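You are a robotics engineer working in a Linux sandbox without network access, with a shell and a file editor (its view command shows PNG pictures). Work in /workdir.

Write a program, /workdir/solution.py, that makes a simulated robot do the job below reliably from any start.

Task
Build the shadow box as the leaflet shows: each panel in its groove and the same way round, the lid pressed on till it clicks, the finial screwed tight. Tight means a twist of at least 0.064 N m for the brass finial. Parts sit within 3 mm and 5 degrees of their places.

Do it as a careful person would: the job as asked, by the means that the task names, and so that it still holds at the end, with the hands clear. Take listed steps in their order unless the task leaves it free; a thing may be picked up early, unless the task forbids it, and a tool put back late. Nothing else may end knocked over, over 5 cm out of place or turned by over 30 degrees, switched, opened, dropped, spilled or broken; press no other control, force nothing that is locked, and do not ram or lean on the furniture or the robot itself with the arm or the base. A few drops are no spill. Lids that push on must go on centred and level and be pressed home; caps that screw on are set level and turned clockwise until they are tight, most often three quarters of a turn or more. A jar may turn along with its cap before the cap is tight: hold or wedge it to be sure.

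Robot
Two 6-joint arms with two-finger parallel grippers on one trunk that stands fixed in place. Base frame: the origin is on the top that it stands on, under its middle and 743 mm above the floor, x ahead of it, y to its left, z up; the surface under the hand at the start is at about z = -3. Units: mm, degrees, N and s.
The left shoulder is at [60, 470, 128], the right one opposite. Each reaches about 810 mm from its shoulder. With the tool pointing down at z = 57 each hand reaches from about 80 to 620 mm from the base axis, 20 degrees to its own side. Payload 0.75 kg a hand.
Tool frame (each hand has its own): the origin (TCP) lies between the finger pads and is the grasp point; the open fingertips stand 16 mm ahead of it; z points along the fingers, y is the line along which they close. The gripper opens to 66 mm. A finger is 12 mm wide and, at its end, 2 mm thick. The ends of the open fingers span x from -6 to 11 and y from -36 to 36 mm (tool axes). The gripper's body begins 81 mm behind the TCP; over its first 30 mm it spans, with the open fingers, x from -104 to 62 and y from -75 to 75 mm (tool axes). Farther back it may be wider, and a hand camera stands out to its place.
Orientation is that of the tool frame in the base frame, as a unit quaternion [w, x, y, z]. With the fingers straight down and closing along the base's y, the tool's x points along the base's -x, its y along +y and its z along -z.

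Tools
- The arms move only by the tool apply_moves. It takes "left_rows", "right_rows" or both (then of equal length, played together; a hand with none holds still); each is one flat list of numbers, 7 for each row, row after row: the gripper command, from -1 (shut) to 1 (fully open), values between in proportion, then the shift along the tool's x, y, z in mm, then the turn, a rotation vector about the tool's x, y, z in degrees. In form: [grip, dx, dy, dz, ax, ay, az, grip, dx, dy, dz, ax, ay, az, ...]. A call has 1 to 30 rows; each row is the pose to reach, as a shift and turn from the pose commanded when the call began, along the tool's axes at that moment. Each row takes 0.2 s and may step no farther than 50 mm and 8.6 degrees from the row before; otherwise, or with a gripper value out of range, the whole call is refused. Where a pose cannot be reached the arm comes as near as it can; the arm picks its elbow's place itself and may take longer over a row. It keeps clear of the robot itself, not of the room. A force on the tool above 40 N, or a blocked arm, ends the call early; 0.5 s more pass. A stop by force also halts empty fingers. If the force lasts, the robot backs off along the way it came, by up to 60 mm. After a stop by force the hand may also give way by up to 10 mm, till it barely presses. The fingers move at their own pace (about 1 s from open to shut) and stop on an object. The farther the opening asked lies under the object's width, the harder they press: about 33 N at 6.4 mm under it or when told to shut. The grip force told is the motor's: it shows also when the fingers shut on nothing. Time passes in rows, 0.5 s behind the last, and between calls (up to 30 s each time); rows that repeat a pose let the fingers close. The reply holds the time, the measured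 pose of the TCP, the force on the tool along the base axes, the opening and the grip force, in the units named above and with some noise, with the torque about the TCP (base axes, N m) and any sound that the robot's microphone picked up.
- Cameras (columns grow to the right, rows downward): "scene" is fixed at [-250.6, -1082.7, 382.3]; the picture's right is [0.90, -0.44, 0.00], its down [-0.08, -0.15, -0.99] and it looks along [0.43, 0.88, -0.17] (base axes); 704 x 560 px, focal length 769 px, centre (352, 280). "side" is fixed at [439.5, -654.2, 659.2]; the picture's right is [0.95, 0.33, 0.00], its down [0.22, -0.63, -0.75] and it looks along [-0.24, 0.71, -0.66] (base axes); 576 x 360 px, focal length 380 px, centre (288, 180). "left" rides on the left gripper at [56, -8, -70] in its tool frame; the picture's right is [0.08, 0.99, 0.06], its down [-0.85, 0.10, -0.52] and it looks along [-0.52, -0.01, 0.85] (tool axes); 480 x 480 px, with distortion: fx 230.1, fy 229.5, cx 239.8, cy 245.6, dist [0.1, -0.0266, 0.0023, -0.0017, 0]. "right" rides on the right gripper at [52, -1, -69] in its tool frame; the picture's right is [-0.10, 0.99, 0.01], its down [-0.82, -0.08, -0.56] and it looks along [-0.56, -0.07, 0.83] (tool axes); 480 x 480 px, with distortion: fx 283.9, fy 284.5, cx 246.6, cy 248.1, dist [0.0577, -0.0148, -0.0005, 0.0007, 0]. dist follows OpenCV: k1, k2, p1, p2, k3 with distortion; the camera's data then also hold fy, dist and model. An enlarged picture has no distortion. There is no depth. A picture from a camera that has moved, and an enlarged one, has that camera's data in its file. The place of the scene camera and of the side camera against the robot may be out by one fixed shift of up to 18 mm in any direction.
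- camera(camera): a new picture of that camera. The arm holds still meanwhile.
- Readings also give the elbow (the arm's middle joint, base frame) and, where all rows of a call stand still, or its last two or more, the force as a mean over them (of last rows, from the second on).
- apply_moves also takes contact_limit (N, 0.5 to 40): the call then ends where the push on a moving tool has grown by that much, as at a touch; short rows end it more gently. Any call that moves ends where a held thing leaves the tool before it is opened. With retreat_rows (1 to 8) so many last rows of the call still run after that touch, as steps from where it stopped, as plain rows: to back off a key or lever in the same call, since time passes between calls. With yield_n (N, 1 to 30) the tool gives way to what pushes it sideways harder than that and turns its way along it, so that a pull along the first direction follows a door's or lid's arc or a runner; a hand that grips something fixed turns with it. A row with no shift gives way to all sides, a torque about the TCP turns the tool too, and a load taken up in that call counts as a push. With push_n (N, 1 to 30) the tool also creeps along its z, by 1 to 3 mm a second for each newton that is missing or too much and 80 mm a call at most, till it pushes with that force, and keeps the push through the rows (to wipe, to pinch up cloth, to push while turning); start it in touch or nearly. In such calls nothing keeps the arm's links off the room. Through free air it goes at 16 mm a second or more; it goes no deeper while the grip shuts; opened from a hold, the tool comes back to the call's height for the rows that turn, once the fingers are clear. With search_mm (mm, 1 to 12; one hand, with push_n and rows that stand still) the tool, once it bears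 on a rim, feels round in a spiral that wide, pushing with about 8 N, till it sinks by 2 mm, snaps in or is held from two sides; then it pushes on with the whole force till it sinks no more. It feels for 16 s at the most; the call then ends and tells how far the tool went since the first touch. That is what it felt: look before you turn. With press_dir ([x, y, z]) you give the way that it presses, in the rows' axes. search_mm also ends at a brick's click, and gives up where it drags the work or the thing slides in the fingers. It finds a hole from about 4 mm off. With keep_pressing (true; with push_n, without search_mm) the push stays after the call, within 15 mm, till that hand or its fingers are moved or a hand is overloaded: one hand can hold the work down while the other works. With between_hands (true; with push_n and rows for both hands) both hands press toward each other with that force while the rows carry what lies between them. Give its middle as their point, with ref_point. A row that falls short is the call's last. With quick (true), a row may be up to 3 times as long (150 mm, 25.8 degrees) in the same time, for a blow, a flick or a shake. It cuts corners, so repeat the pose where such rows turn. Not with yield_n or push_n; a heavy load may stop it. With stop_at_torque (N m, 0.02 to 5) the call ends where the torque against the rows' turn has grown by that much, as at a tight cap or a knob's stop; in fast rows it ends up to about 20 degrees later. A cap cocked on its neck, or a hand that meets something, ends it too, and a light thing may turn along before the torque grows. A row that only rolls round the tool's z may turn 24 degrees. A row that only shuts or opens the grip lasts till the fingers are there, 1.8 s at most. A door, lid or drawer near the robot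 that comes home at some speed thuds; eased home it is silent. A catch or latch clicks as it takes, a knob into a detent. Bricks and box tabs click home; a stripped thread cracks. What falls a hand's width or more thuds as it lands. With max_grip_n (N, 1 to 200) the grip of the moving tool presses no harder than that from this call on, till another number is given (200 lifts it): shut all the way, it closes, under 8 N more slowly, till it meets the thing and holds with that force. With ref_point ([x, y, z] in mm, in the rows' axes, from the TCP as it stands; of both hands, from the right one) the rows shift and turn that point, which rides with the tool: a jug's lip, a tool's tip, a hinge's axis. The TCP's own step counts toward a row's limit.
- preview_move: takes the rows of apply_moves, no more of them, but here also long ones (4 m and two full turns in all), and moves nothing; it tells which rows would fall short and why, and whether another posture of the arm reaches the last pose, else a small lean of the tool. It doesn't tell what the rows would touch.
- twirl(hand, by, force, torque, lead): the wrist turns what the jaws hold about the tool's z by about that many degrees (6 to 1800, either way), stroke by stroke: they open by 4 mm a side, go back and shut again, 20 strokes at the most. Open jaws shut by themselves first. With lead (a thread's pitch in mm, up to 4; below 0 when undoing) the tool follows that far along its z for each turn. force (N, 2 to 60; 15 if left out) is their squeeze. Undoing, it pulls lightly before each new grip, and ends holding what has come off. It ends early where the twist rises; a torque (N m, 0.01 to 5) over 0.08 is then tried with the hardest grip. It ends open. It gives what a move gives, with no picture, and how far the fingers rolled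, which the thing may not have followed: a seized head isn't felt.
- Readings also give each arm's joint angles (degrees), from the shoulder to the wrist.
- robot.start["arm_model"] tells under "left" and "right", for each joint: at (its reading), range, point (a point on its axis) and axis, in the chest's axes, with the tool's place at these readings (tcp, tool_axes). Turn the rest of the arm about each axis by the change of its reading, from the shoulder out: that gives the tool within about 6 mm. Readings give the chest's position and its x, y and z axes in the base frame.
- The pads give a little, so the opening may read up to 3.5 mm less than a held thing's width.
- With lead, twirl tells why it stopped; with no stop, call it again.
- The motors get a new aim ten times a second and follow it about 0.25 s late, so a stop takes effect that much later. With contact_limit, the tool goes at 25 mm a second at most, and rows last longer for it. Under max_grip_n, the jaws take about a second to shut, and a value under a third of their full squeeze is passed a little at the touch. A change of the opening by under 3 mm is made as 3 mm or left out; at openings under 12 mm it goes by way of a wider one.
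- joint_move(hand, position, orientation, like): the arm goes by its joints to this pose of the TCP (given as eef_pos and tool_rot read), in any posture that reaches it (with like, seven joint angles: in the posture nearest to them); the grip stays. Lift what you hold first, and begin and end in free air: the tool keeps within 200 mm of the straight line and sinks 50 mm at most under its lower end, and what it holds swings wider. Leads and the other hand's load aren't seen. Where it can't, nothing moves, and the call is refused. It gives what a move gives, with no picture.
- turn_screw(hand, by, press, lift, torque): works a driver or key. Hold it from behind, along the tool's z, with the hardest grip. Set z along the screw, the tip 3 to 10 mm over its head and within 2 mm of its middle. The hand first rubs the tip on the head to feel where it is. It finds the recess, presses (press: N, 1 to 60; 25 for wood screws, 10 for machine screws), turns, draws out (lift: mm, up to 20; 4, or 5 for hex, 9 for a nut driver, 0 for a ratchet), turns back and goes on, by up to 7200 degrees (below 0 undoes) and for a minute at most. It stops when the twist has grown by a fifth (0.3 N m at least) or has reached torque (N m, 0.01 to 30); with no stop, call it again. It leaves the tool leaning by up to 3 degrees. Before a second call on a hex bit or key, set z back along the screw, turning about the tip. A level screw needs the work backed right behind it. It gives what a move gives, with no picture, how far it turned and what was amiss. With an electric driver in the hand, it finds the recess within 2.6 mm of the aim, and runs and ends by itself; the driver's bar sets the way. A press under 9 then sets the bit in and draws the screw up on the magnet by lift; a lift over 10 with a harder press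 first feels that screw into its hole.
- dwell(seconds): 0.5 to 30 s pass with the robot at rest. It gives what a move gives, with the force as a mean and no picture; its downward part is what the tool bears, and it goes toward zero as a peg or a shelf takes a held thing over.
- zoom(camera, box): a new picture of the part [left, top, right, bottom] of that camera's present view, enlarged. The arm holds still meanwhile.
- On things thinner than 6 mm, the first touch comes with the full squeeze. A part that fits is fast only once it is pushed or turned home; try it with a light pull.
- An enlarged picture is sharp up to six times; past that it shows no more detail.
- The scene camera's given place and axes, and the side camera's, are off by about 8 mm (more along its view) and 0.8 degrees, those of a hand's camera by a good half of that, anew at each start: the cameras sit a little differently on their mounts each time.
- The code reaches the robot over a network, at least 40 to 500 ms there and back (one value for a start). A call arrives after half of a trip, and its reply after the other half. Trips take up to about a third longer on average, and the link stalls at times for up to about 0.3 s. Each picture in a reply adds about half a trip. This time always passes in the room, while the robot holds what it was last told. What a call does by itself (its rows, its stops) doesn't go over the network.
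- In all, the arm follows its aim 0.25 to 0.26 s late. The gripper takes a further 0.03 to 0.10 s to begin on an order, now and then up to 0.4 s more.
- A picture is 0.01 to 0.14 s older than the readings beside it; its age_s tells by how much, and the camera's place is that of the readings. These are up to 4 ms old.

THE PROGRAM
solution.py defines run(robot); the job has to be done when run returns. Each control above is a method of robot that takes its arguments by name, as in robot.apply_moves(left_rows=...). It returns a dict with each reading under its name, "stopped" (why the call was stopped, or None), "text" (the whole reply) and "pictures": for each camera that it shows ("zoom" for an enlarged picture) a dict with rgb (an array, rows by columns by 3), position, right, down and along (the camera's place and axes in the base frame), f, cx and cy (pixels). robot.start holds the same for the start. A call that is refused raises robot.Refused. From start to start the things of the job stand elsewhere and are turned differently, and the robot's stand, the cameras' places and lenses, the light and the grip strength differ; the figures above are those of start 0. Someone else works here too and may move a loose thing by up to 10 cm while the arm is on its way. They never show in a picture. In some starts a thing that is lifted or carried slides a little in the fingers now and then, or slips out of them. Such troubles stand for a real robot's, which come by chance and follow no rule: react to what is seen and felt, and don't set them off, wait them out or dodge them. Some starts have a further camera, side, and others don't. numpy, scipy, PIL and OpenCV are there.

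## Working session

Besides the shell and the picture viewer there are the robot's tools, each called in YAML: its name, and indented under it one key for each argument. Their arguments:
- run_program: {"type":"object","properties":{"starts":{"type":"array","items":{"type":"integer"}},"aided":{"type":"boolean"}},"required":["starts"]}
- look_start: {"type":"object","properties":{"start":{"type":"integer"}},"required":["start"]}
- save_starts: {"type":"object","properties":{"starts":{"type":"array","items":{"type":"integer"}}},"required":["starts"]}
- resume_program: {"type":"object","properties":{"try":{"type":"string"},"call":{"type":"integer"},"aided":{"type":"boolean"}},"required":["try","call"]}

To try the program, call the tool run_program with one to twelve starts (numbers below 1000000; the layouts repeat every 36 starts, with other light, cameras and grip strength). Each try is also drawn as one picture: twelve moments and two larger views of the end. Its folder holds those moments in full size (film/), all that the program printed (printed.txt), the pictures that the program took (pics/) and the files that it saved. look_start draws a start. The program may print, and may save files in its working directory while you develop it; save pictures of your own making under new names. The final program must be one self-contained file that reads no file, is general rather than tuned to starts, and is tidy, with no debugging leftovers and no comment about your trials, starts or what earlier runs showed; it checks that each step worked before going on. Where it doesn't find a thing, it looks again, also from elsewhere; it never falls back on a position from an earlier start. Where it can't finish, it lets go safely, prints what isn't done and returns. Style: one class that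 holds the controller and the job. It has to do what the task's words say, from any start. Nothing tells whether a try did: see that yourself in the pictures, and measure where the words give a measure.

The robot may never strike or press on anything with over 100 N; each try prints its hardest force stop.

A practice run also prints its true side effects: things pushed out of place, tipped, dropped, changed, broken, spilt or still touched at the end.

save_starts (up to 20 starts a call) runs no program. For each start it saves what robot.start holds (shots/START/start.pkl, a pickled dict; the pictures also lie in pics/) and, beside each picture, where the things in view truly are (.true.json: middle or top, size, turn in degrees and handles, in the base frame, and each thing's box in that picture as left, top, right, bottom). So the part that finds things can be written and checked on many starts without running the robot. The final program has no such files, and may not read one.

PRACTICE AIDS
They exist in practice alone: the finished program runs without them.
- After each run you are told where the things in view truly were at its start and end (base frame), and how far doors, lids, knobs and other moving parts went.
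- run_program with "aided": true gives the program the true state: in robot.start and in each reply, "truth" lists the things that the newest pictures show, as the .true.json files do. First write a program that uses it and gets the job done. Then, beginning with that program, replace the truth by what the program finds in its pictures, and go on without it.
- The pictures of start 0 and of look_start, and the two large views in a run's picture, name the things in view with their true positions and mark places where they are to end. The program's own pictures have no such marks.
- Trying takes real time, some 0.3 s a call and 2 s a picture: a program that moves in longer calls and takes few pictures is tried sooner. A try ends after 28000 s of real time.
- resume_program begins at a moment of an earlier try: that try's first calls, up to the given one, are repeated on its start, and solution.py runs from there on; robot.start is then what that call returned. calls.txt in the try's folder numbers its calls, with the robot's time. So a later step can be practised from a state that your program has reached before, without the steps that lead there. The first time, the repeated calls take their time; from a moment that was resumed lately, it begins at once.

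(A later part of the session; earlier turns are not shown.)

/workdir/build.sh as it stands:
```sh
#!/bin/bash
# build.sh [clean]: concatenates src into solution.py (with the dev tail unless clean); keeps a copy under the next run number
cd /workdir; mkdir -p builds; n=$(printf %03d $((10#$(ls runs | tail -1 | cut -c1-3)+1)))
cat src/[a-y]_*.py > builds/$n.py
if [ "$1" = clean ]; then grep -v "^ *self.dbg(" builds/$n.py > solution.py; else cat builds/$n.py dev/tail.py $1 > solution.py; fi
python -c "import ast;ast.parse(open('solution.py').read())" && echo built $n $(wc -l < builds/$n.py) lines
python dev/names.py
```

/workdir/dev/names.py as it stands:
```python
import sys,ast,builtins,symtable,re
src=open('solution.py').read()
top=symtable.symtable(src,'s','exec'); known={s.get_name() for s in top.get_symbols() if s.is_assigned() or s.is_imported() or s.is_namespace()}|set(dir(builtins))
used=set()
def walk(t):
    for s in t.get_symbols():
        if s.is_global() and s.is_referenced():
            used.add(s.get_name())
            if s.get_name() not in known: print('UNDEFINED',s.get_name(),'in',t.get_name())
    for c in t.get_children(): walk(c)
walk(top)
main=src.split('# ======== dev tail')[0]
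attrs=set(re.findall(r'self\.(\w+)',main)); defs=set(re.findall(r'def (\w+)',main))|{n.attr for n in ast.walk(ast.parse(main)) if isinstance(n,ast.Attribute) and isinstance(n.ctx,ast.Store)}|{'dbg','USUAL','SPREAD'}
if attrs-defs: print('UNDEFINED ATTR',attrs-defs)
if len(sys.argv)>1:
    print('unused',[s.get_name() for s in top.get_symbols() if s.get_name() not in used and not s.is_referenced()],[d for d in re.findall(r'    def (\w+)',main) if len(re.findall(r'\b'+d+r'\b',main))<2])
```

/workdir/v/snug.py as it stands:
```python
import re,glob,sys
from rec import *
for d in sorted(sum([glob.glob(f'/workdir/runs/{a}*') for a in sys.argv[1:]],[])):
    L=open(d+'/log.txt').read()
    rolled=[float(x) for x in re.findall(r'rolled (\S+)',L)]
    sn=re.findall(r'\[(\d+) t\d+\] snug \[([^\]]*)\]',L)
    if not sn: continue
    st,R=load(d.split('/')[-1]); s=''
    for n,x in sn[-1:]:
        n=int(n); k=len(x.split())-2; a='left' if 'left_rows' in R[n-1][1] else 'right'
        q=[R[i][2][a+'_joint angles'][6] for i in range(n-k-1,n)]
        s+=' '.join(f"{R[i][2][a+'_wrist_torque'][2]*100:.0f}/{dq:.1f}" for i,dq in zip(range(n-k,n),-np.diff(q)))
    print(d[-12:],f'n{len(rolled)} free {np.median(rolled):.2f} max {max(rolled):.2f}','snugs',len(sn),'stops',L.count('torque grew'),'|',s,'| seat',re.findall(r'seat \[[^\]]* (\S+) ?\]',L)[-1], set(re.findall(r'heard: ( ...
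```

run_program:
  starts: [283,289,290,291,292,293,294,295,296,297,298,299]

```text
start 283: the program ran to its end; ended at 1670 s after 774 calls; force stops 0; side effects: none; picture: runs/090_start283/film.png
truly, at the start (base frame, mm): grooved case middle [289.0, 42.0, 53.0], turned -89.0 degrees; sky panel middle [396.0, -225.0, 50.0], turned 97.0 degrees; hills panel middle [316.0, -235.0, 50.0], turned 97.0 degrees; village panel middle [252.0, 256.0, 50.0], turned 106.0 degrees; forest panel middle [356.0, -230.0, 50.0], turned 97.0 degrees; stag panel middle [350.0, 285.0, 50.0], turned 106.0 degrees; clear pane middle [301.0, 270.0, 50.0], turned 106.0 degrees; gabled lid middle [205.0, -291.0, 35.0], turned -100.0 degrees; brass finial middle [90.0, 249.0, 4.0], turned 128.0 degrees; panel board middle [311.0, -236.0, 3.0], turned -83.0 degrees; shadow box leaflet middle [547.0, -2.0, 127.0], turned -82.0 degrees; slotted board middle [277.0, 263.0, 3.0], turned -74.0 degrees
truly, at the end (base frame, mm): grooved case middle [197.0, 3.0, 53.0], turned 180.0 degrees; sky panel middle [198.0, -25.0, 59.0], turned 180.0 degrees; hills panel middle [197.0, -14.0, 59.0], turned 180.0 degrees; village panel middle [197.0, -2.0, 59.0], turned 180.0 degrees; forest panel middle [197.0, 9.0, 59.0], turned 180.0 degrees; stag panel middle [197.0, 20.0, 59.0], turned 180.0 degrees; clear pane middle [198.0, 31.0, 59.0], turned 180.0 degrees; gabled lid middle [197.0, 3.0, 131.0], turned 180.0 degrees; brass finial middle [197.0, 3.0, 165.0], turned 24.0 degrees; slotted board middle [274.0, 264.0, 3.0], turned -74.0 degrees; panel board middle [310.0, -236.0, 3.0], turned -83.0 degrees
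The shadow box is built.

start 289: the program ran to its end; ended at 1548 s after 674 calls; force stops 0; side effects: none; picture: runs/090_start289/film.png
truly, at the start (base frame, mm): grooved case middle [233.0, 30.0, 52.0], turned -94.0 degrees; sky panel middle [350.0, 234.0, 49.0], turned -106.0 degrees; hills panel middle [306.0, 246.0, 49.0], turned -106.0 degrees; village panel middle [300.0, -273.0, 49.0], turned -95.0 degrees; forest panel middle [263.0, -270.0, 49.0], turned -95.0 degrees; stag panel middle [395.0, 222.0, 49.0], turned -105.0 degrees; clear pane middle [337.0, -276.0, 49.0], turned -95.0 degrees; gabled lid middle [176.0, -279.0, 37.0], turned -91.0 degrees; brass finial middle [193.0, 302.0, 8.0], turned -11.0 degrees; shadow box leaflet middle [519.0, -102.0, 131.0], turned -104.0 degrees; panel board middle [259.0, -269.0, 6.0], turned -95.0 degrees; slotted board middle [328.0, 240.0, 6.0], turned -105.0 degrees
truly, at the end (base frame, mm): grooved case middle [200.0, 3.0, 52.0], turned 0.0 degrees; sky panel middle [201.0, 29.0, 58.0], turned 0.0 degrees; hills panel middle [200.0, 18.0, 58.0], turned 0.0 degrees; village panel middle [201.0, 8.0, 58.0], turned 0.0 degrees; forest panel middle [200.0, -2.0, 58.0], turned 0.0 degrees; stag panel middle [201.0, -13.0, 58.0], turned 0.0 degrees; clear pane middle [200.0, -23.0, 58.0], turned 180.0 degrees; gabled lid middle [200.0, 3.0, 123.0], turned -180.0 degrees; brass finial middle [200.0, 3.0, 154.0], turned -44.0 degrees; panel board middle [258.0, -270.0, 6.0], turned -95.0 degrees; slotted board middle [326.0, 241.0, 6.0], turned -105.0 degrees; shadow box leaflet middle [519.0, -102.0, 131.0], turned -104.0 degrees
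The shadow box is built.

start 290: the program ran to its end; ended at 1610 s after 669 calls; force stops 0; side effects: none; picture: runs/090_start290/film.png
truly, at the start (base frame, mm): grooved case middle [160.0, 20.0, 48.0], turned -82.0 degrees; sky panel middle [156.0, -214.0, 45.0], turned -94.0 degrees; hills panel middle [192.0, 299.0, 45.0], turned -68.0 degrees; village panel middle [231.0, -219.0, 45.0], turned 86.0 degrees; forest panel middle [149.0, 281.0, 45.0], turned -68.0 degrees; stag panel middle [105.0, 263.0, 45.0], turned 112.0 degrees; clear pane middle [194.0, -217.0, 45.0], turned -94.0 degrees; gabled lid middle [66.0, -216.0, 34.0], turned 6.0 degrees; brass finial middle [41.0, 306.0, 18.0], turned 68.0 degrees; four-hook tree half middle [290.0, -780.0, 94.0], turned -89.0 degrees; slotted board middle [127.0, 272.0, 2.0], turned -68.0 degrees; two-hook tree half middle [213.0, -761.0, 99.0], turned -89.0 degrees; shadow box leaflet middle [403.0, 128.0, 127.0], turned -96.0 degrees; tree board middle [252.0, -765.0, 2.0], turned -89.0 degrees; panel board middle [152.0, -214.0, 2.0], turned -94.0 degrees
truly, at the end (base frame, mm): grooved case middle [168.0, -4.0, 48.0], turned 2.0 degrees; sky panel middle [167.0, 22.0, 54.0], turned 2.0 degrees; hills panel middle [167.0, 12.0, 54.0], turned 2.0 degrees; village panel middle [168.0, 2.0, 54.0], turned 2.0 degrees; forest panel middle [168.0, -9.0, 54.0], turned 2.0 degrees; stag panel middle [168.0, -20.0, 54.0], turned 2.0 degrees; clear pane middle [168.0, -30.0, 54.0], turned -178.0 degrees; gabled lid middle [168.0, -4.0, 120.0], turned 2.0 degrees; brass finial middle [168.0, -4.0, 152.0], turned -22.0 degrees; shadow box leaflet middle [403.0, 128.0, 127.0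], turned -96.0 degrees; panel board middle [149.0, -216.0, 2.0], turned -94.0 degrees; slotted board middle [127.0, 275.0, 2.0], turned -67.0 degrees
The shadow box is built.

start 291: the program ran to its end; ended at 1414 s after 698 calls; force stops 0; side effects: none; picture: runs/090_start291/film.png
truly, at the start (base frame, mm): grooved case middle [299.0, 51.0, 57.0], turned -28.0 degrees; sky panel middle [393.0, -177.0, 53.0], turned 97.0 degrees; hills panel middle [309.0, -188.0, 53.0], turned 97.0 degrees; village panel middle [332.0, 306.0, 53.0], turned 98.0 degrees; forest panel middle [351.0, -182.0, 53.0], turned 97.0 degrees; stag panel middle [227.0, 291.0, 53.0], turned 98.0 degrees; clear pane middle [279.0, 298.0, 53.0], turned 98.0 degrees; gabled lid middle [239.0, -291.0, 37.0], turned -58.0 degrees; brass finial middle [93.0, 286.0, 7.0], turned -171.0 degrees; slotted board middle [253.0, 294.0, 5.0], turned -82.0 degrees; panel board middle [304.0, -188.0, 5.0], turned -83.0 degrees; shadow box leaflet middle [521.0, 50.0, 129.0], turned -86.0 degrees
truly, at the end (base frame, mm): grooved case middle [185.0, -3.0, 57.0], turned 179.0 degrees; sky panel middle [184.0, -32.0, 63.0], turned 179.0 degrees; hills panel middle [185.0, -20.0, 63.0], turned 179.0 degrees; village panel middle [185.0, -8.0, 63.0], turned 179.0 degrees; forest panel middle [185.0, 3.0, 63.0], turned 179.0 degrees; stag panel middle [185.0, 14.0, 63.0], turned 179.0 degrees; clear pane middle [186.0, 27.0, 63.0], turned 179.0 degrees; gabled lid middle [185.0, -3.0, 138.0], turned 179.0 degrees; brass finial middle [185.0, -3.0, 174.0], turned 99.0 degrees; slotted board middle [252.0, 295.0, 5.0], turned -82.0 degrees; panel board middle [303.0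, -188.0, 5.0], turned -83.0 degrees; shadow box leaflet middle [521.0, 50.0, 129.0], turned -86.0 degrees
The shadow box is built.

start 292: the program ran to its end; ended at 1880 s after 783 calls; force stops 0; side effects: none; picture: runs/090_start292/film.png
truly, at the start (base frame, mm): grooved case middle [226.0, -9.0, 52.0], turned 116.0 degrees; sky panel middle [308.0, -279.0, 49.0], turned 85.0 degrees; hills panel middle [233.0, -272.0, 49.0], turned 85.0 degrees; village panel middle [191.0, 264.0, 49.0], turned 54.0 degrees; forest panel middle [271.0, -275.0, 49.0], turned 85.0 degrees; stag panel middle [268.0, 210.0, 49.0], turned 54.0 degrees; clear pane middle [229.0, 237.0, 49.0], turned 54.0 degrees; gabled lid middle [152.0, -300.0, 37.0], turned -93.0 degrees; brass finial middle [116.0, 306.0, 12.0], turned 104.0 degrees; shadow box leaflet middle [482.0, 6.0, 131.0], turned -91.0 degrees; slotted board middle [210.0, 251.0, 5.0], turned -126.0 degrees; panel board middle [229.0, -272.0, 5.0], turned -95.0 degrees
truly, at the end (base frame, mm): grooved case middle [202.0, 4.0, 52.0], turned -180.0 degrees; sky panel middle [202.0, -22.0, 58.0], turned -180.0 degrees; hills panel middle [202.0, -12.0, 58.0], turned -180.0 degrees; village panel middle [202.0, -1.0, 58.0], turned -180.0 degrees; forest panel middle [202.0, 9.0, 58.0], turned -180.0 degrees; stag panel middle [202.0, 20.0, 58.0], turned -180.0 degrees; clear pane middle [203.0, 30.0, 58.0], turned -180.0 degrees; gabled lid middle [202.0, 4.0, 124.0], turned -180.0 degrees; brass finial middle [202.0, 4.0, 155.0], turned 122.0 degrees; panel board middle [226.0, -273.0, 5.0], turned -95.0 degrees; slotted board middle [208.0, 254.0, 5.0], turned -126.0 degrees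; shadow box leaflet middle [482.0, 6.0, 131.0], turned -91.0 degrees
fit the sky panel: the sky panel did not enter its groove
fit the sky panel: the sky panel did not enter its groove
set the finial on: the finial is no longer where it was
The shadow box is built.

start 293: the program ran to its end; ended at 2047 s after 984 calls; force stops 0; side effects: none; picture: runs/090_start293/film.png
truly, at the start (base frame, mm): grooved case middle [321.0, 47.0, 54.0], turned -68.0 degrees; sky panel middle [337.0, -286.0, 51.0], turned 60.0 degrees; hills panel middle [266.0, -245.0, 51.0], turned 60.0 degrees; village panel middle [322.0, 322.0, 51.0], turned 105.0 degrees; forest panel middle [372.0, 335.0, 51.0], turned -75.0 degrees; stag panel middle [421.0, 349.0, 51.0], turned 105.0 degrees; clear pane middle [302.0, -266.0, 51.0], turned -120.0 degrees; gabled lid middle [172.0, -200.0, 39.0], turned 57.0 degrees; brass finial middle [192.0, 337.0, 5.0], turned -147.0 degrees; slotted board middle [347.0, 329.0, 4.0], turned -75.0 degrees; panel board middle [262.0, -242.0, 4.0], turned -120.0 degrees; shadow box leaflet middle [543.0, 8.0, 128.0], turned -96.0 degrees
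truly, at the end (base frame, mm): grooved case middle [180.0, -12.0, 54.0], turned -180.0 degrees; sky panel middle [181.0, -41.0, 61.0], turned -180.0 degrees; hills panel middle [180.0, -29.0, 61.0], turned -180.0 degrees; village panel middle [180.0, -18.0, 61.0], turned -180.0 degrees; forest panel middle [180.0, -7.0, 61.0], turned -180.0 degrees; stag panel middle [180.0, 5.0, 61.0], turned -180.0 degrees; clear pane middle [180.0, 16.0, 61.0], turned 0.0 degrees; gabled lid middle [180.0, -12.0, 134.0], turned 0.0 degrees; brass finial middle [180.0, -12.0, 168.0], turned 134.0 degrees; panel board middle [261.0, -243.0, 4.0], turned -120.0 degrees; slotted board middle [345.0, 329.0, 4.0], turned -74.0 degrees
bring the case within reach: stopped in row 5 (left hand): the held thing left the tool; the commanded pose is now the measured one
bring the case within reach: stopped in row 4 (left hand): the held thing left the tool; the commanded pose is now the measured one
fit the hills panel: the hills panel did not enter its groove
fit the village panel: the village panel did not enter its groove
press the lid on: stopped in row 10 (right hand): the held thing left the tool; the commanded pose is now the measured one
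set the finial on: stopped in row 3 (left hand): the held thing left the tool; the commanded pose is now the measured one
The shadow box is built.

start 294: the program ran to its end; ended at 1498 s after 732 calls; force stops 0; side effects: none; picture: runs/090_start294/film.png
truly, at the start (base frame, mm): grooved case middle [190.0, 18.0, 49.0], turned -147.0 degrees; sky panel middle [256.0, -304.0, 46.0], turned 40.0 degrees; hills panel middle [208.0, -246.0, 46.0], turned 40.0 degrees; village panel middle [237.0, 239.0, 46.0], turned -91.0 degrees; forest panel middle [232.0, -275.0, 46.0], turned 40.0 degrees; stag panel middle [191.0, 240.0, 46.0], turned 89.0 degrees; clear pane middle [284.0, 238.0, 46.0], turned 89.0 degrees; gabled lid middle [179.0, -196.0, 36.0], turned 36.0 degrees; brass finial middle [63.0, 313.0, 5.0], turned 52.0 degrees; shadow box leaflet middle [464.0, 52.0, 129.0], turned -88.0 degrees; panel board middle [205.0, -243.0, 4.0], turned -140.0 degrees; slotted board middle [214.0, 239.0, 4.0], turned -91.0 degrees
truly, at the end (base frame, mm): grooved case middle [198.0, 1.0, 49.0], turned -180.0 degrees; sky panel middle [198.0, -25.0, 55.0], turned -180.0 degrees; hills panel middle [198.0, -14.0, 55.0], turned -180.0 degrees; village panel middle [198.0, -5.0, 55.0], turned -180.0 degrees; forest panel middle [198.0, 6.0, 55.0], turned -180.0 degrees; stag panel middle [198.0, 16.0, 55.0], turned -180.0 degrees; clear pane middle [198.0, 26.0, 55.0], turned 0.0 degrees; gabled lid middle [198.0, 1.0, 121.0], turned 0.0 degrees; brass finial middle [198.0, 1.0, 152.0], turned -30.0 degrees; panel board middle [203.0, -245.0, 4.0], turned -141.0 degrees; slotted board middle [212.0, 242.0, 4.0], turned -91.0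 degrees; shadow box leaflet middle [464.0, 52.0, 129.0], turned -88.0 degrees
find the parts: the sky panel does not show in a slot
The shadow box is built.

start 295: the program ran to its end; ended at 1382 s after 677 calls; force stops 0; side effects: none; picture: runs/090_start295/film.png
truly, at the start (base frame, mm): grooved case middle [239.0, 14.0, 59.0], turned -96.0 degrees; sky panel middle [240.0, -243.0, 56.0], turned -85.0 degrees; hills panel middle [282.0, -239.0, 56.0], turned 95.0 degrees; village panel middle [270.0, 252.0, 56.0], turned 87.0 degrees; forest panel middle [197.0, -246.0, 56.0], turned -85.0 degrees; stag panel middle [164.0, 258.0, 56.0], turned 87.0 degrees; clear pane middle [217.0, 255.0, 56.0], turned 87.0 degrees; gabled lid middle [132.0, -261.0, 44.0], turned 98.0 degrees; brass finial middle [31.0, 236.0, 9.0], turned 136.0 degrees; shadow box leaflet middle [463.0, 43.0, 131.0], turned -93.0 degrees; panel board middle [192.0, -246.0, 7.0], turned -85.0 degrees; slotted board middle [190.0, 256.0, 7.0], turned -93.0 degrees
truly, at the end (base frame, mm): grooved case middle [197.0, 4.0, 59.0], turned -180.0 degrees; sky panel middle [198.0, -26.0, 66.0], turned -180.0 degrees; hills panel middle [198.0, -14.0, 66.0], turned -179.0 degrees; village panel middle [197.0, -2.0, 66.0], turned -180.0 degrees; forest panel middle [197.0, 9.0, 66.0], turned -180.0 degrees; stag panel middle [196.0, 21.0, 66.0], turned -180.0 degrees; clear pane middle [197.0, 33.0, 66.0], turned -180.0 degrees; gabled lid middle [197.0, 4.0, 141.0], turned 1.0 degrees; brass finial middle [197.0, 4.0, 177.0], turned 167.0 degrees; panel board middle [192.0, -247.0, 7.0], turned -85.0 degrees; slotted board middle [190.0, 257.0, 7.0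], turned -93.0 degrees; shadow box leaflet middle [463.0, 43.0, 131.0], turned -93.0 degrees
The shadow box is built.

start 296: the program ran to its end; ended at 1782 s after 712 calls; force stops 0; side effects: none; picture: runs/090_start296/film.png
truly, at the start (base frame, mm): grooved case middle [282.0, -1.0, 52.0], turned 17.0 degrees; sky panel middle [324.0, 246.0, 49.0], turned -104.0 degrees; hills panel middle [363.0, 237.0, 49.0], turned -104.0 degrees; village panel middle [178.0, -252.0, 49.0], turned -99.0 degrees; forest panel middle [285.0, 256.0, 49.0], turned -104.0 degrees; stag panel middle [278.0, -268.0, 49.0], turned -99.0 degrees; clear pane middle [228.0, -260.0, 49.0], turned -99.0 degrees; gabled lid middle [425.0, 221.0, 37.0], turned -104.0 degrees; brass finial middle [230.0, 280.0, 5.0], turned -164.0 degrees; shadow box leaflet middle [520.0, -167.0, 127.0], turned -102.0 degrees; panel board middle [368.0, 235.0, 3.0], turned 76.0 degrees; slotted board middle [253.0, -264.0, 3.0], turned 81.0 degrees
truly, at the end (base frame, mm): grooved case middle [192.0, -3.0, 52.0], turned 0.0 degrees; sky panel middle [192.0, 25.0, 59.0], turned 0.0 degrees; hills panel middle [192.0, 14.0, 59.0], turned 0.0 degrees; village panel middle [192.0, 3.0, 59.0], turned 0.0 degrees; forest panel middle [192.0, -8.0, 59.0], turned 1.0 degrees; stag panel middle [193.0, -19.0, 59.0], turned 0.0 degrees; clear pane middle [192.0, -31.0, 59.0], turned -180.0 degrees; gabled lid middle [192.0, -3.0, 130.0], turned 0.0 degrees; brass finial middle [192.0, -3.0, 164.0], turned -14.0 degrees; slotted board middle [253.0, -265.0, 3.0], turned 81.0 degrees; panel board middle [367.0, 236.0, 3.0], turned 76.0 degrees; shadow box leaflet middle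 [520.0, -167.0, 127.0], turned -102.0 degrees
find the case: the case was not seen well enough
The shadow box is built.

start 297: the program ran to its end; ended at 1616 s after 720 calls; force stops 0; side effects: none; picture: runs/090_start297/film.png
truly, at the start (base frame, mm): grooved case middle [359.0, -19.0, 47.0], turned -92.0 degrees; sky panel middle [393.0, -258.0, 44.0], turned 82.0 degrees; hills panel middle [320.0, -248.0, 44.0], turned -98.0 degrees; village panel middle [462.0, 255.0, 44.0], turned 82.0 degrees; forest panel middle [357.0, -253.0, 44.0], turned 82.0 degrees; stag panel middle [370.0, 268.0, 44.0], turned 82.0 degrees; clear pane middle [416.0, 261.0, 44.0], turned 82.0 degrees; gabled lid middle [227.0, -315.0, 30.0], turned -104.0 degrees; brass finial middle [262.0, 337.0, 3.0], turned -17.0 degrees; panel board middle [315.0, -247.0, 2.0], turned -98.0 degrees; slotted board middle [393.0, 265.0, 2.0], turned -98.0 degrees; shadow box leaflet middle [596.0, -38.0, 127.0], turned -96.0 degrees
truly, at the end (base frame, mm): grooved case middle [199.0, 5.0, 47.0], turned 179.0 degrees; sky panel middle [199.0, -21.0, 53.0], turned 179.0 degrees; hills panel middle [199.0, -11.0, 53.0], turned 179.0 degrees; village panel middle [199.0, -1.0, 53.0], turned 179.0 degrees; forest panel middle [199.0, 9.0, 53.0], turned 179.0 degrees; stag panel middle [199.0, 20.0, 53.0], turned 179.0 degrees; clear pane middle [199.0, 30.0, 53.0], turned 179.0 degrees; gabled lid middle [199.0, 5.0, 118.0], turned 180.0 degrees; brass finial middle [199.0, 5.0, 150.0], turned 150.0 degrees; panel board middle [313.0, -249.0, 2.0], turned -98.0 degrees; slotted board middle [389.0, 267.0, 2.0], turned -99.0 degrees
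press the lid on: stopped in row 9 (right hand): the held thing left the tool; the commanded pose is now the measured one
The shadow box is built.

start 298: the program ran to its end; ended at 1815 s after 761 calls; force stops 0; side effects: none; picture: runs/090_start298/film.png
truly, at the start (base frame, mm): grooved case middle [157.0, 38.0, 53.0], turned -104.0 degrees; sky panel middle [144.0, 275.0, 50.0], turned 105.0 degrees; hills panel middle [224.0, -233.0, 50.0], turned 88.0 degrees; village panel middle [262.0, -235.0, 50.0], turned -92.0 degrees; forest panel middle [191.0, 287.0, 50.0], turned -75.0 degrees; stag panel middle [237.0, 299.0, 50.0], turned 105.0 degrees; clear pane middle [301.0, -236.0, 50.0], turned 88.0 degrees; gabled lid middle [126.0, -273.0, 39.0], turned -136.0 degrees; brass finial middle [87.0, 268.0, 28.0], turned -19.0 degrees; shadow box leaflet middle [459.0, 14.0, 131.0], turned -80.0 degrees; panel board middle [219.0, -233.0, 6.0], turned -92.0 degrees; slotted board middle [167.0, 281.0, 6.0], turned -75.0 degrees
truly, at the end (base frame, mm): grooved case middle [198.0, 6.0, 53.0], turned 2.0 degrees; sky panel middle [197.0, 32.0, 59.0], turned 2.0 degrees; hills panel middle [198.0, 22.0, 59.0], turned 2.0 degrees; village panel middle [199.0, 11.0, 59.0], turned 2.0 degrees; forest panel middle [199.0, 0.0, 59.0], turned 2.0 degrees; stag panel middle [199.0, -10.0, 59.0], turned 2.0 degrees; clear pane middle [200.0, -20.0, 59.0], turned 2.0 degrees; gabled lid middle [198.0, 6.0, 126.0], turned -177.0 degrees; brass finial middle [198.0, 6.0, 159.0], turned 127.0 degrees; slotted board middle [167.0, 282.0, 6.0], turned -75.0 degrees; panel board middle [219.0, -234.0, 6.0], turned -92.0 degrees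; shadow box leaflet middle [459.0, 14.0, 131.0], turned -80.0 degrees
fit the forest panel: the forest panel is not where it should be
The shadow box is built.

start 299: the program ran to its end; ended at 1493 s after 703 calls; force stops 0; side effects: none; picture: runs/090_start299/film.png
truly, at the start (base frame, mm): grooved case middle [167.0, 10.0, 60.0], turned 170.0 degrees; sky panel middle [214.0, -289.0, 57.0], turned 76.0 degrees; hills panel middle [132.0, -268.0, 57.0], turned 76.0 degrees; village panel middle [277.0, 253.0, 57.0], turned 86.0 degrees; forest panel middle [173.0, -279.0, 57.0], turned 76.0 degrees; stag panel middle [171.0, 261.0, 57.0], turned -95.0 degrees; clear pane middle [224.0, 257.0, 57.0], turned 86.0 degrees; gabled lid middle [29.0, -223.0, 45.0], turned 102.0 degrees; brass finial middle [13.0, 243.0, 10.0], turned -167.0 degrees; shadow box leaflet middle [413.0, -22.0, 132.0], turned -93.0 degrees; slotted board middle [197.0, 259.0, 8.0], turned -94.0 degrees; panel board middle [127.0, -267.0, 8.0], turned -104.0 degrees
truly, at the end (base frame, mm): grooved case middle [183.0, -2.0, 60.0], turned -178.0 degrees; sky panel middle [184.0, -31.0, 67.0], turned -178.0 degrees; hills panel middle [184.0, -20.0, 67.0], turned -178.0 degrees; village panel middle [184.0, -8.0, 67.0], turned -178.0 degrees; forest panel middle [183.0, 4.0, 67.0], turned -178.0 degrees; stag panel middle [183.0, 15.0, 67.0], turned -178.0 degrees; clear pane middle [183.0, 26.0, 67.0], turned 2.0 degrees; gabled lid middle [183.0, -2.0, 142.0], turned 2.0 degrees; brass finial middle [183.0, -2.0, 177.0], turned 42.0 degrees; slotted board middle [197.0, 259.0, 8.0], turned -94.0 degrees; panel board middle [127.0, -267.0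, 8.0], turned -104.0 degrees; shadow box leaflet middle [413.0, -22.0, 132.0], turned -93.0 degrees
The shadow box is built.
```

```bash
cd /workdir; ./py v/snug.py 090 | cut -c1-230; grep -E "rolled|snug|torque grew" runs/090_start283/log.txt | cut -c1-90 | tail -22
```

```text
090_start283 n24 free 0.04 max 0.06 snugs 2 stops 2 | 1/2.1 5/2.5 6/2.5 15/2.4 16/2.6 23/2.2 31/2.4 | seat -0.6 
090_start289 n18 free 0.04 max 0.09 snugs 1 stops 1 | 16/2.0 20/2.5 16/2.7 18/2.4 19/2.5 12/2.3 15/2.7 14/2.4 14/2.5 11/2.5 9/2.5 16/2.6 14/2.3 11/2.6 10/2.5 | seat -0.8 
090_start290 n20 free 0.06 max 0.16 snugs 1 stops 0 | 29/2.0 27/2.3 23/2.7 20/2.6 16/2.6 14/2.2 13/2.8 8/2.4 8/2.6 | seat -0.6 
090_start291 n17 free 0.04 max 0.08 snugs 2 stops 2 | 25/1.7 18/2.8 22/2.4 17/2.6 15/2.5 9/2.4 9/2.6 11/2.5 13/2.6 16/2.3 23/2.3 22/2.5 29/2.6 | seat -0.2 
090_start292 n20 free 0.06 max 0.09 snugs 1 stops 1 | 27/2.0 30/2.5 32/2.4 31/2.4 | seat -0.3 
090_start293 n18 free 0.04 max 0.07 snugs 1 stops 1 | 14/2.3 16/2.5 14/2.5 17/2.6 14/2.2 17/3.0 14/2.4 15/2.2 19/2.5 16/2.6 10/2.4 13/2.6 11/2.5 13/2.8 11/2.4 | seat -0.1 
090_start294 n20 free 0.06 max 0.14 snugs 1 stops 0 | 13/2.1 14/2.8 13/2.0 15/2.6 9/2.9 9/2.4 17/2.3 14/2.7 13/2.5 16/2.4 15/2.4 15/2.5 15/2.5 23/2.4 26/2.6 | seat -0.1 
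090_start295 n19 free 0.06 max 0.09 snugs 2 stops 2 | 16/2.2 15/2.2 9/3.1 12/1.9 15/2.8 23/2.3 29/2.5 32/2.2 | seat -0.3 
090_start296 n17 free 0.05 max 0.09 snugs 1 stops 1 | 5/2.5 9/2.3 8/2.4 13/2.4 10/2.7 17/2.2 18/2.3 23/2.7 24/2.1 19/2.9 13/2.5 18/2.4 16/2.7 13/2.4 11/2.7 | seat -0.5 
090_start297 n23 free 0.05 max 0.14 snugs 1 stops 0 | 17/2.2 19/2.4 14/2.6 18/2.3 15/2.7 17/2.3 10/2.6 11/2.5 13/2.5 6/2.7 16/2.0 17/2.7 23/2.6 23/2.3 27/2.6 | seat -0.2 
090_start298 n19 free 0.04 max 0.09 snugs 1 stops 1 | 22/1.7 25/2.7 29/2.1 25/2.9 | seat -0.6 
090_start299 n23 free 0.05 max 0.10 snugs 1 stops 1 | 23/1.7 19/2.5 23/2.5 20/2.6 19/2.5 17/2.6 23/2.2 20/2.9 17/2.3 17/2.6 14/2.7 13/2.4 5/2.8 7/2.2 | seat -0.5 
[619 t1343] rolled 0.05 [0.6 0.1 3.9] [197.9   0.9 171.9]
[621 t1348] rolled 0.03 [ 0.8 -1.5 12.2] [198.    0.9 171.6]
[622 t1353] rolled 0.03 [ 1.7 -3.2 13.8] [198.    0.9 171.3]
[638 t1387] rolled 0.05 [2.  0.2 7.5] [197.9   0.9 172.6]
[640 t1393] rolled 0.02 [ 0.9 -0.4 10. ] [198.    1.2 172. ]
[641 t1397] rolled 0.05 [ 1.5 -2.5 13.3] [198.1   0.9 171.6]
[654 t1425] rolled 0.04 [ 0.5 -2.1  6. ] [198.3   1.  172.5]
[656 t1431] rolled 0.04 [ 0.1 -1.5 10.9] [197.4   0.6 172. ]
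[657 t1435] rolled 0.03 [ 1.2 -0.5  8.9] [197.2   1.3 171.6]
[670 t1464] rolled 0.00 [ 0.8 -0.9  3.3] [198.    1.4 173.1]
[672 t1470] rolled 0.03 [-1.2  2.5 10.2] [197.7   0.8 172.7]
[673 t1475] rolled 0.01 [0.1 0.3 9.4] [197.7   1.3 172.3]
[686 t1502] rolled 0.05 [ 1.1 -2.1  5.5] [198.3   1.  170.2]
[688 t1508] rolled 0.03 [-1.  -2.3 10.4] [197.1   0.7 169.9]
[689 t1512] rolled 0.06 [ 0.1  0.  10.6] [197.3   1.5 169.4]
[705 t1549] rolled 0.06 [ 1.7 -1.4  6.6] [198.5   1.4 169.7]
[707 t1555] rolled 0.01 [ 0.5 -2.3  8.8] [196.8   1.  169.4]
[708 t1559] rolled 0.04 [-0.1 -0.7  8.9] [196.9   2.4 168.8]
[724 t1593]   TEXT ['stopped in row 15 (left hand): the torque grew by the amount asked; t
[742 t1620] snug [0. 0. 5. 1. 1. 4.] [-0.9 -0.2  6.5]
[744 t1623]   TEXT ['stopped in row 3 (left hand): the torque grew by the amount asked; th
[764 t1652] snug [ 0.  0. -3.  1.  2. 11. 12. 19. 27.] [-0.5 -0.9  7.3]
```

```bash
cd /workdir && cp -r src src_090 && ./build.sh clean && awk 'length>120' solution.py | wc -l; grep -n -i "dbg\|truth\|open(\|pickle\|trial\|start [0-9]" solution.py; grep -c "^class " solution.py; tail -4 solution.py; python -m pyflakes solution.py 2>&1 | head
```

```text
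built 091 2230 lines
0
1


def run(robot):
    ShadowBoxBuilder(robot).run()
python3.13: No module named pyflakes
```

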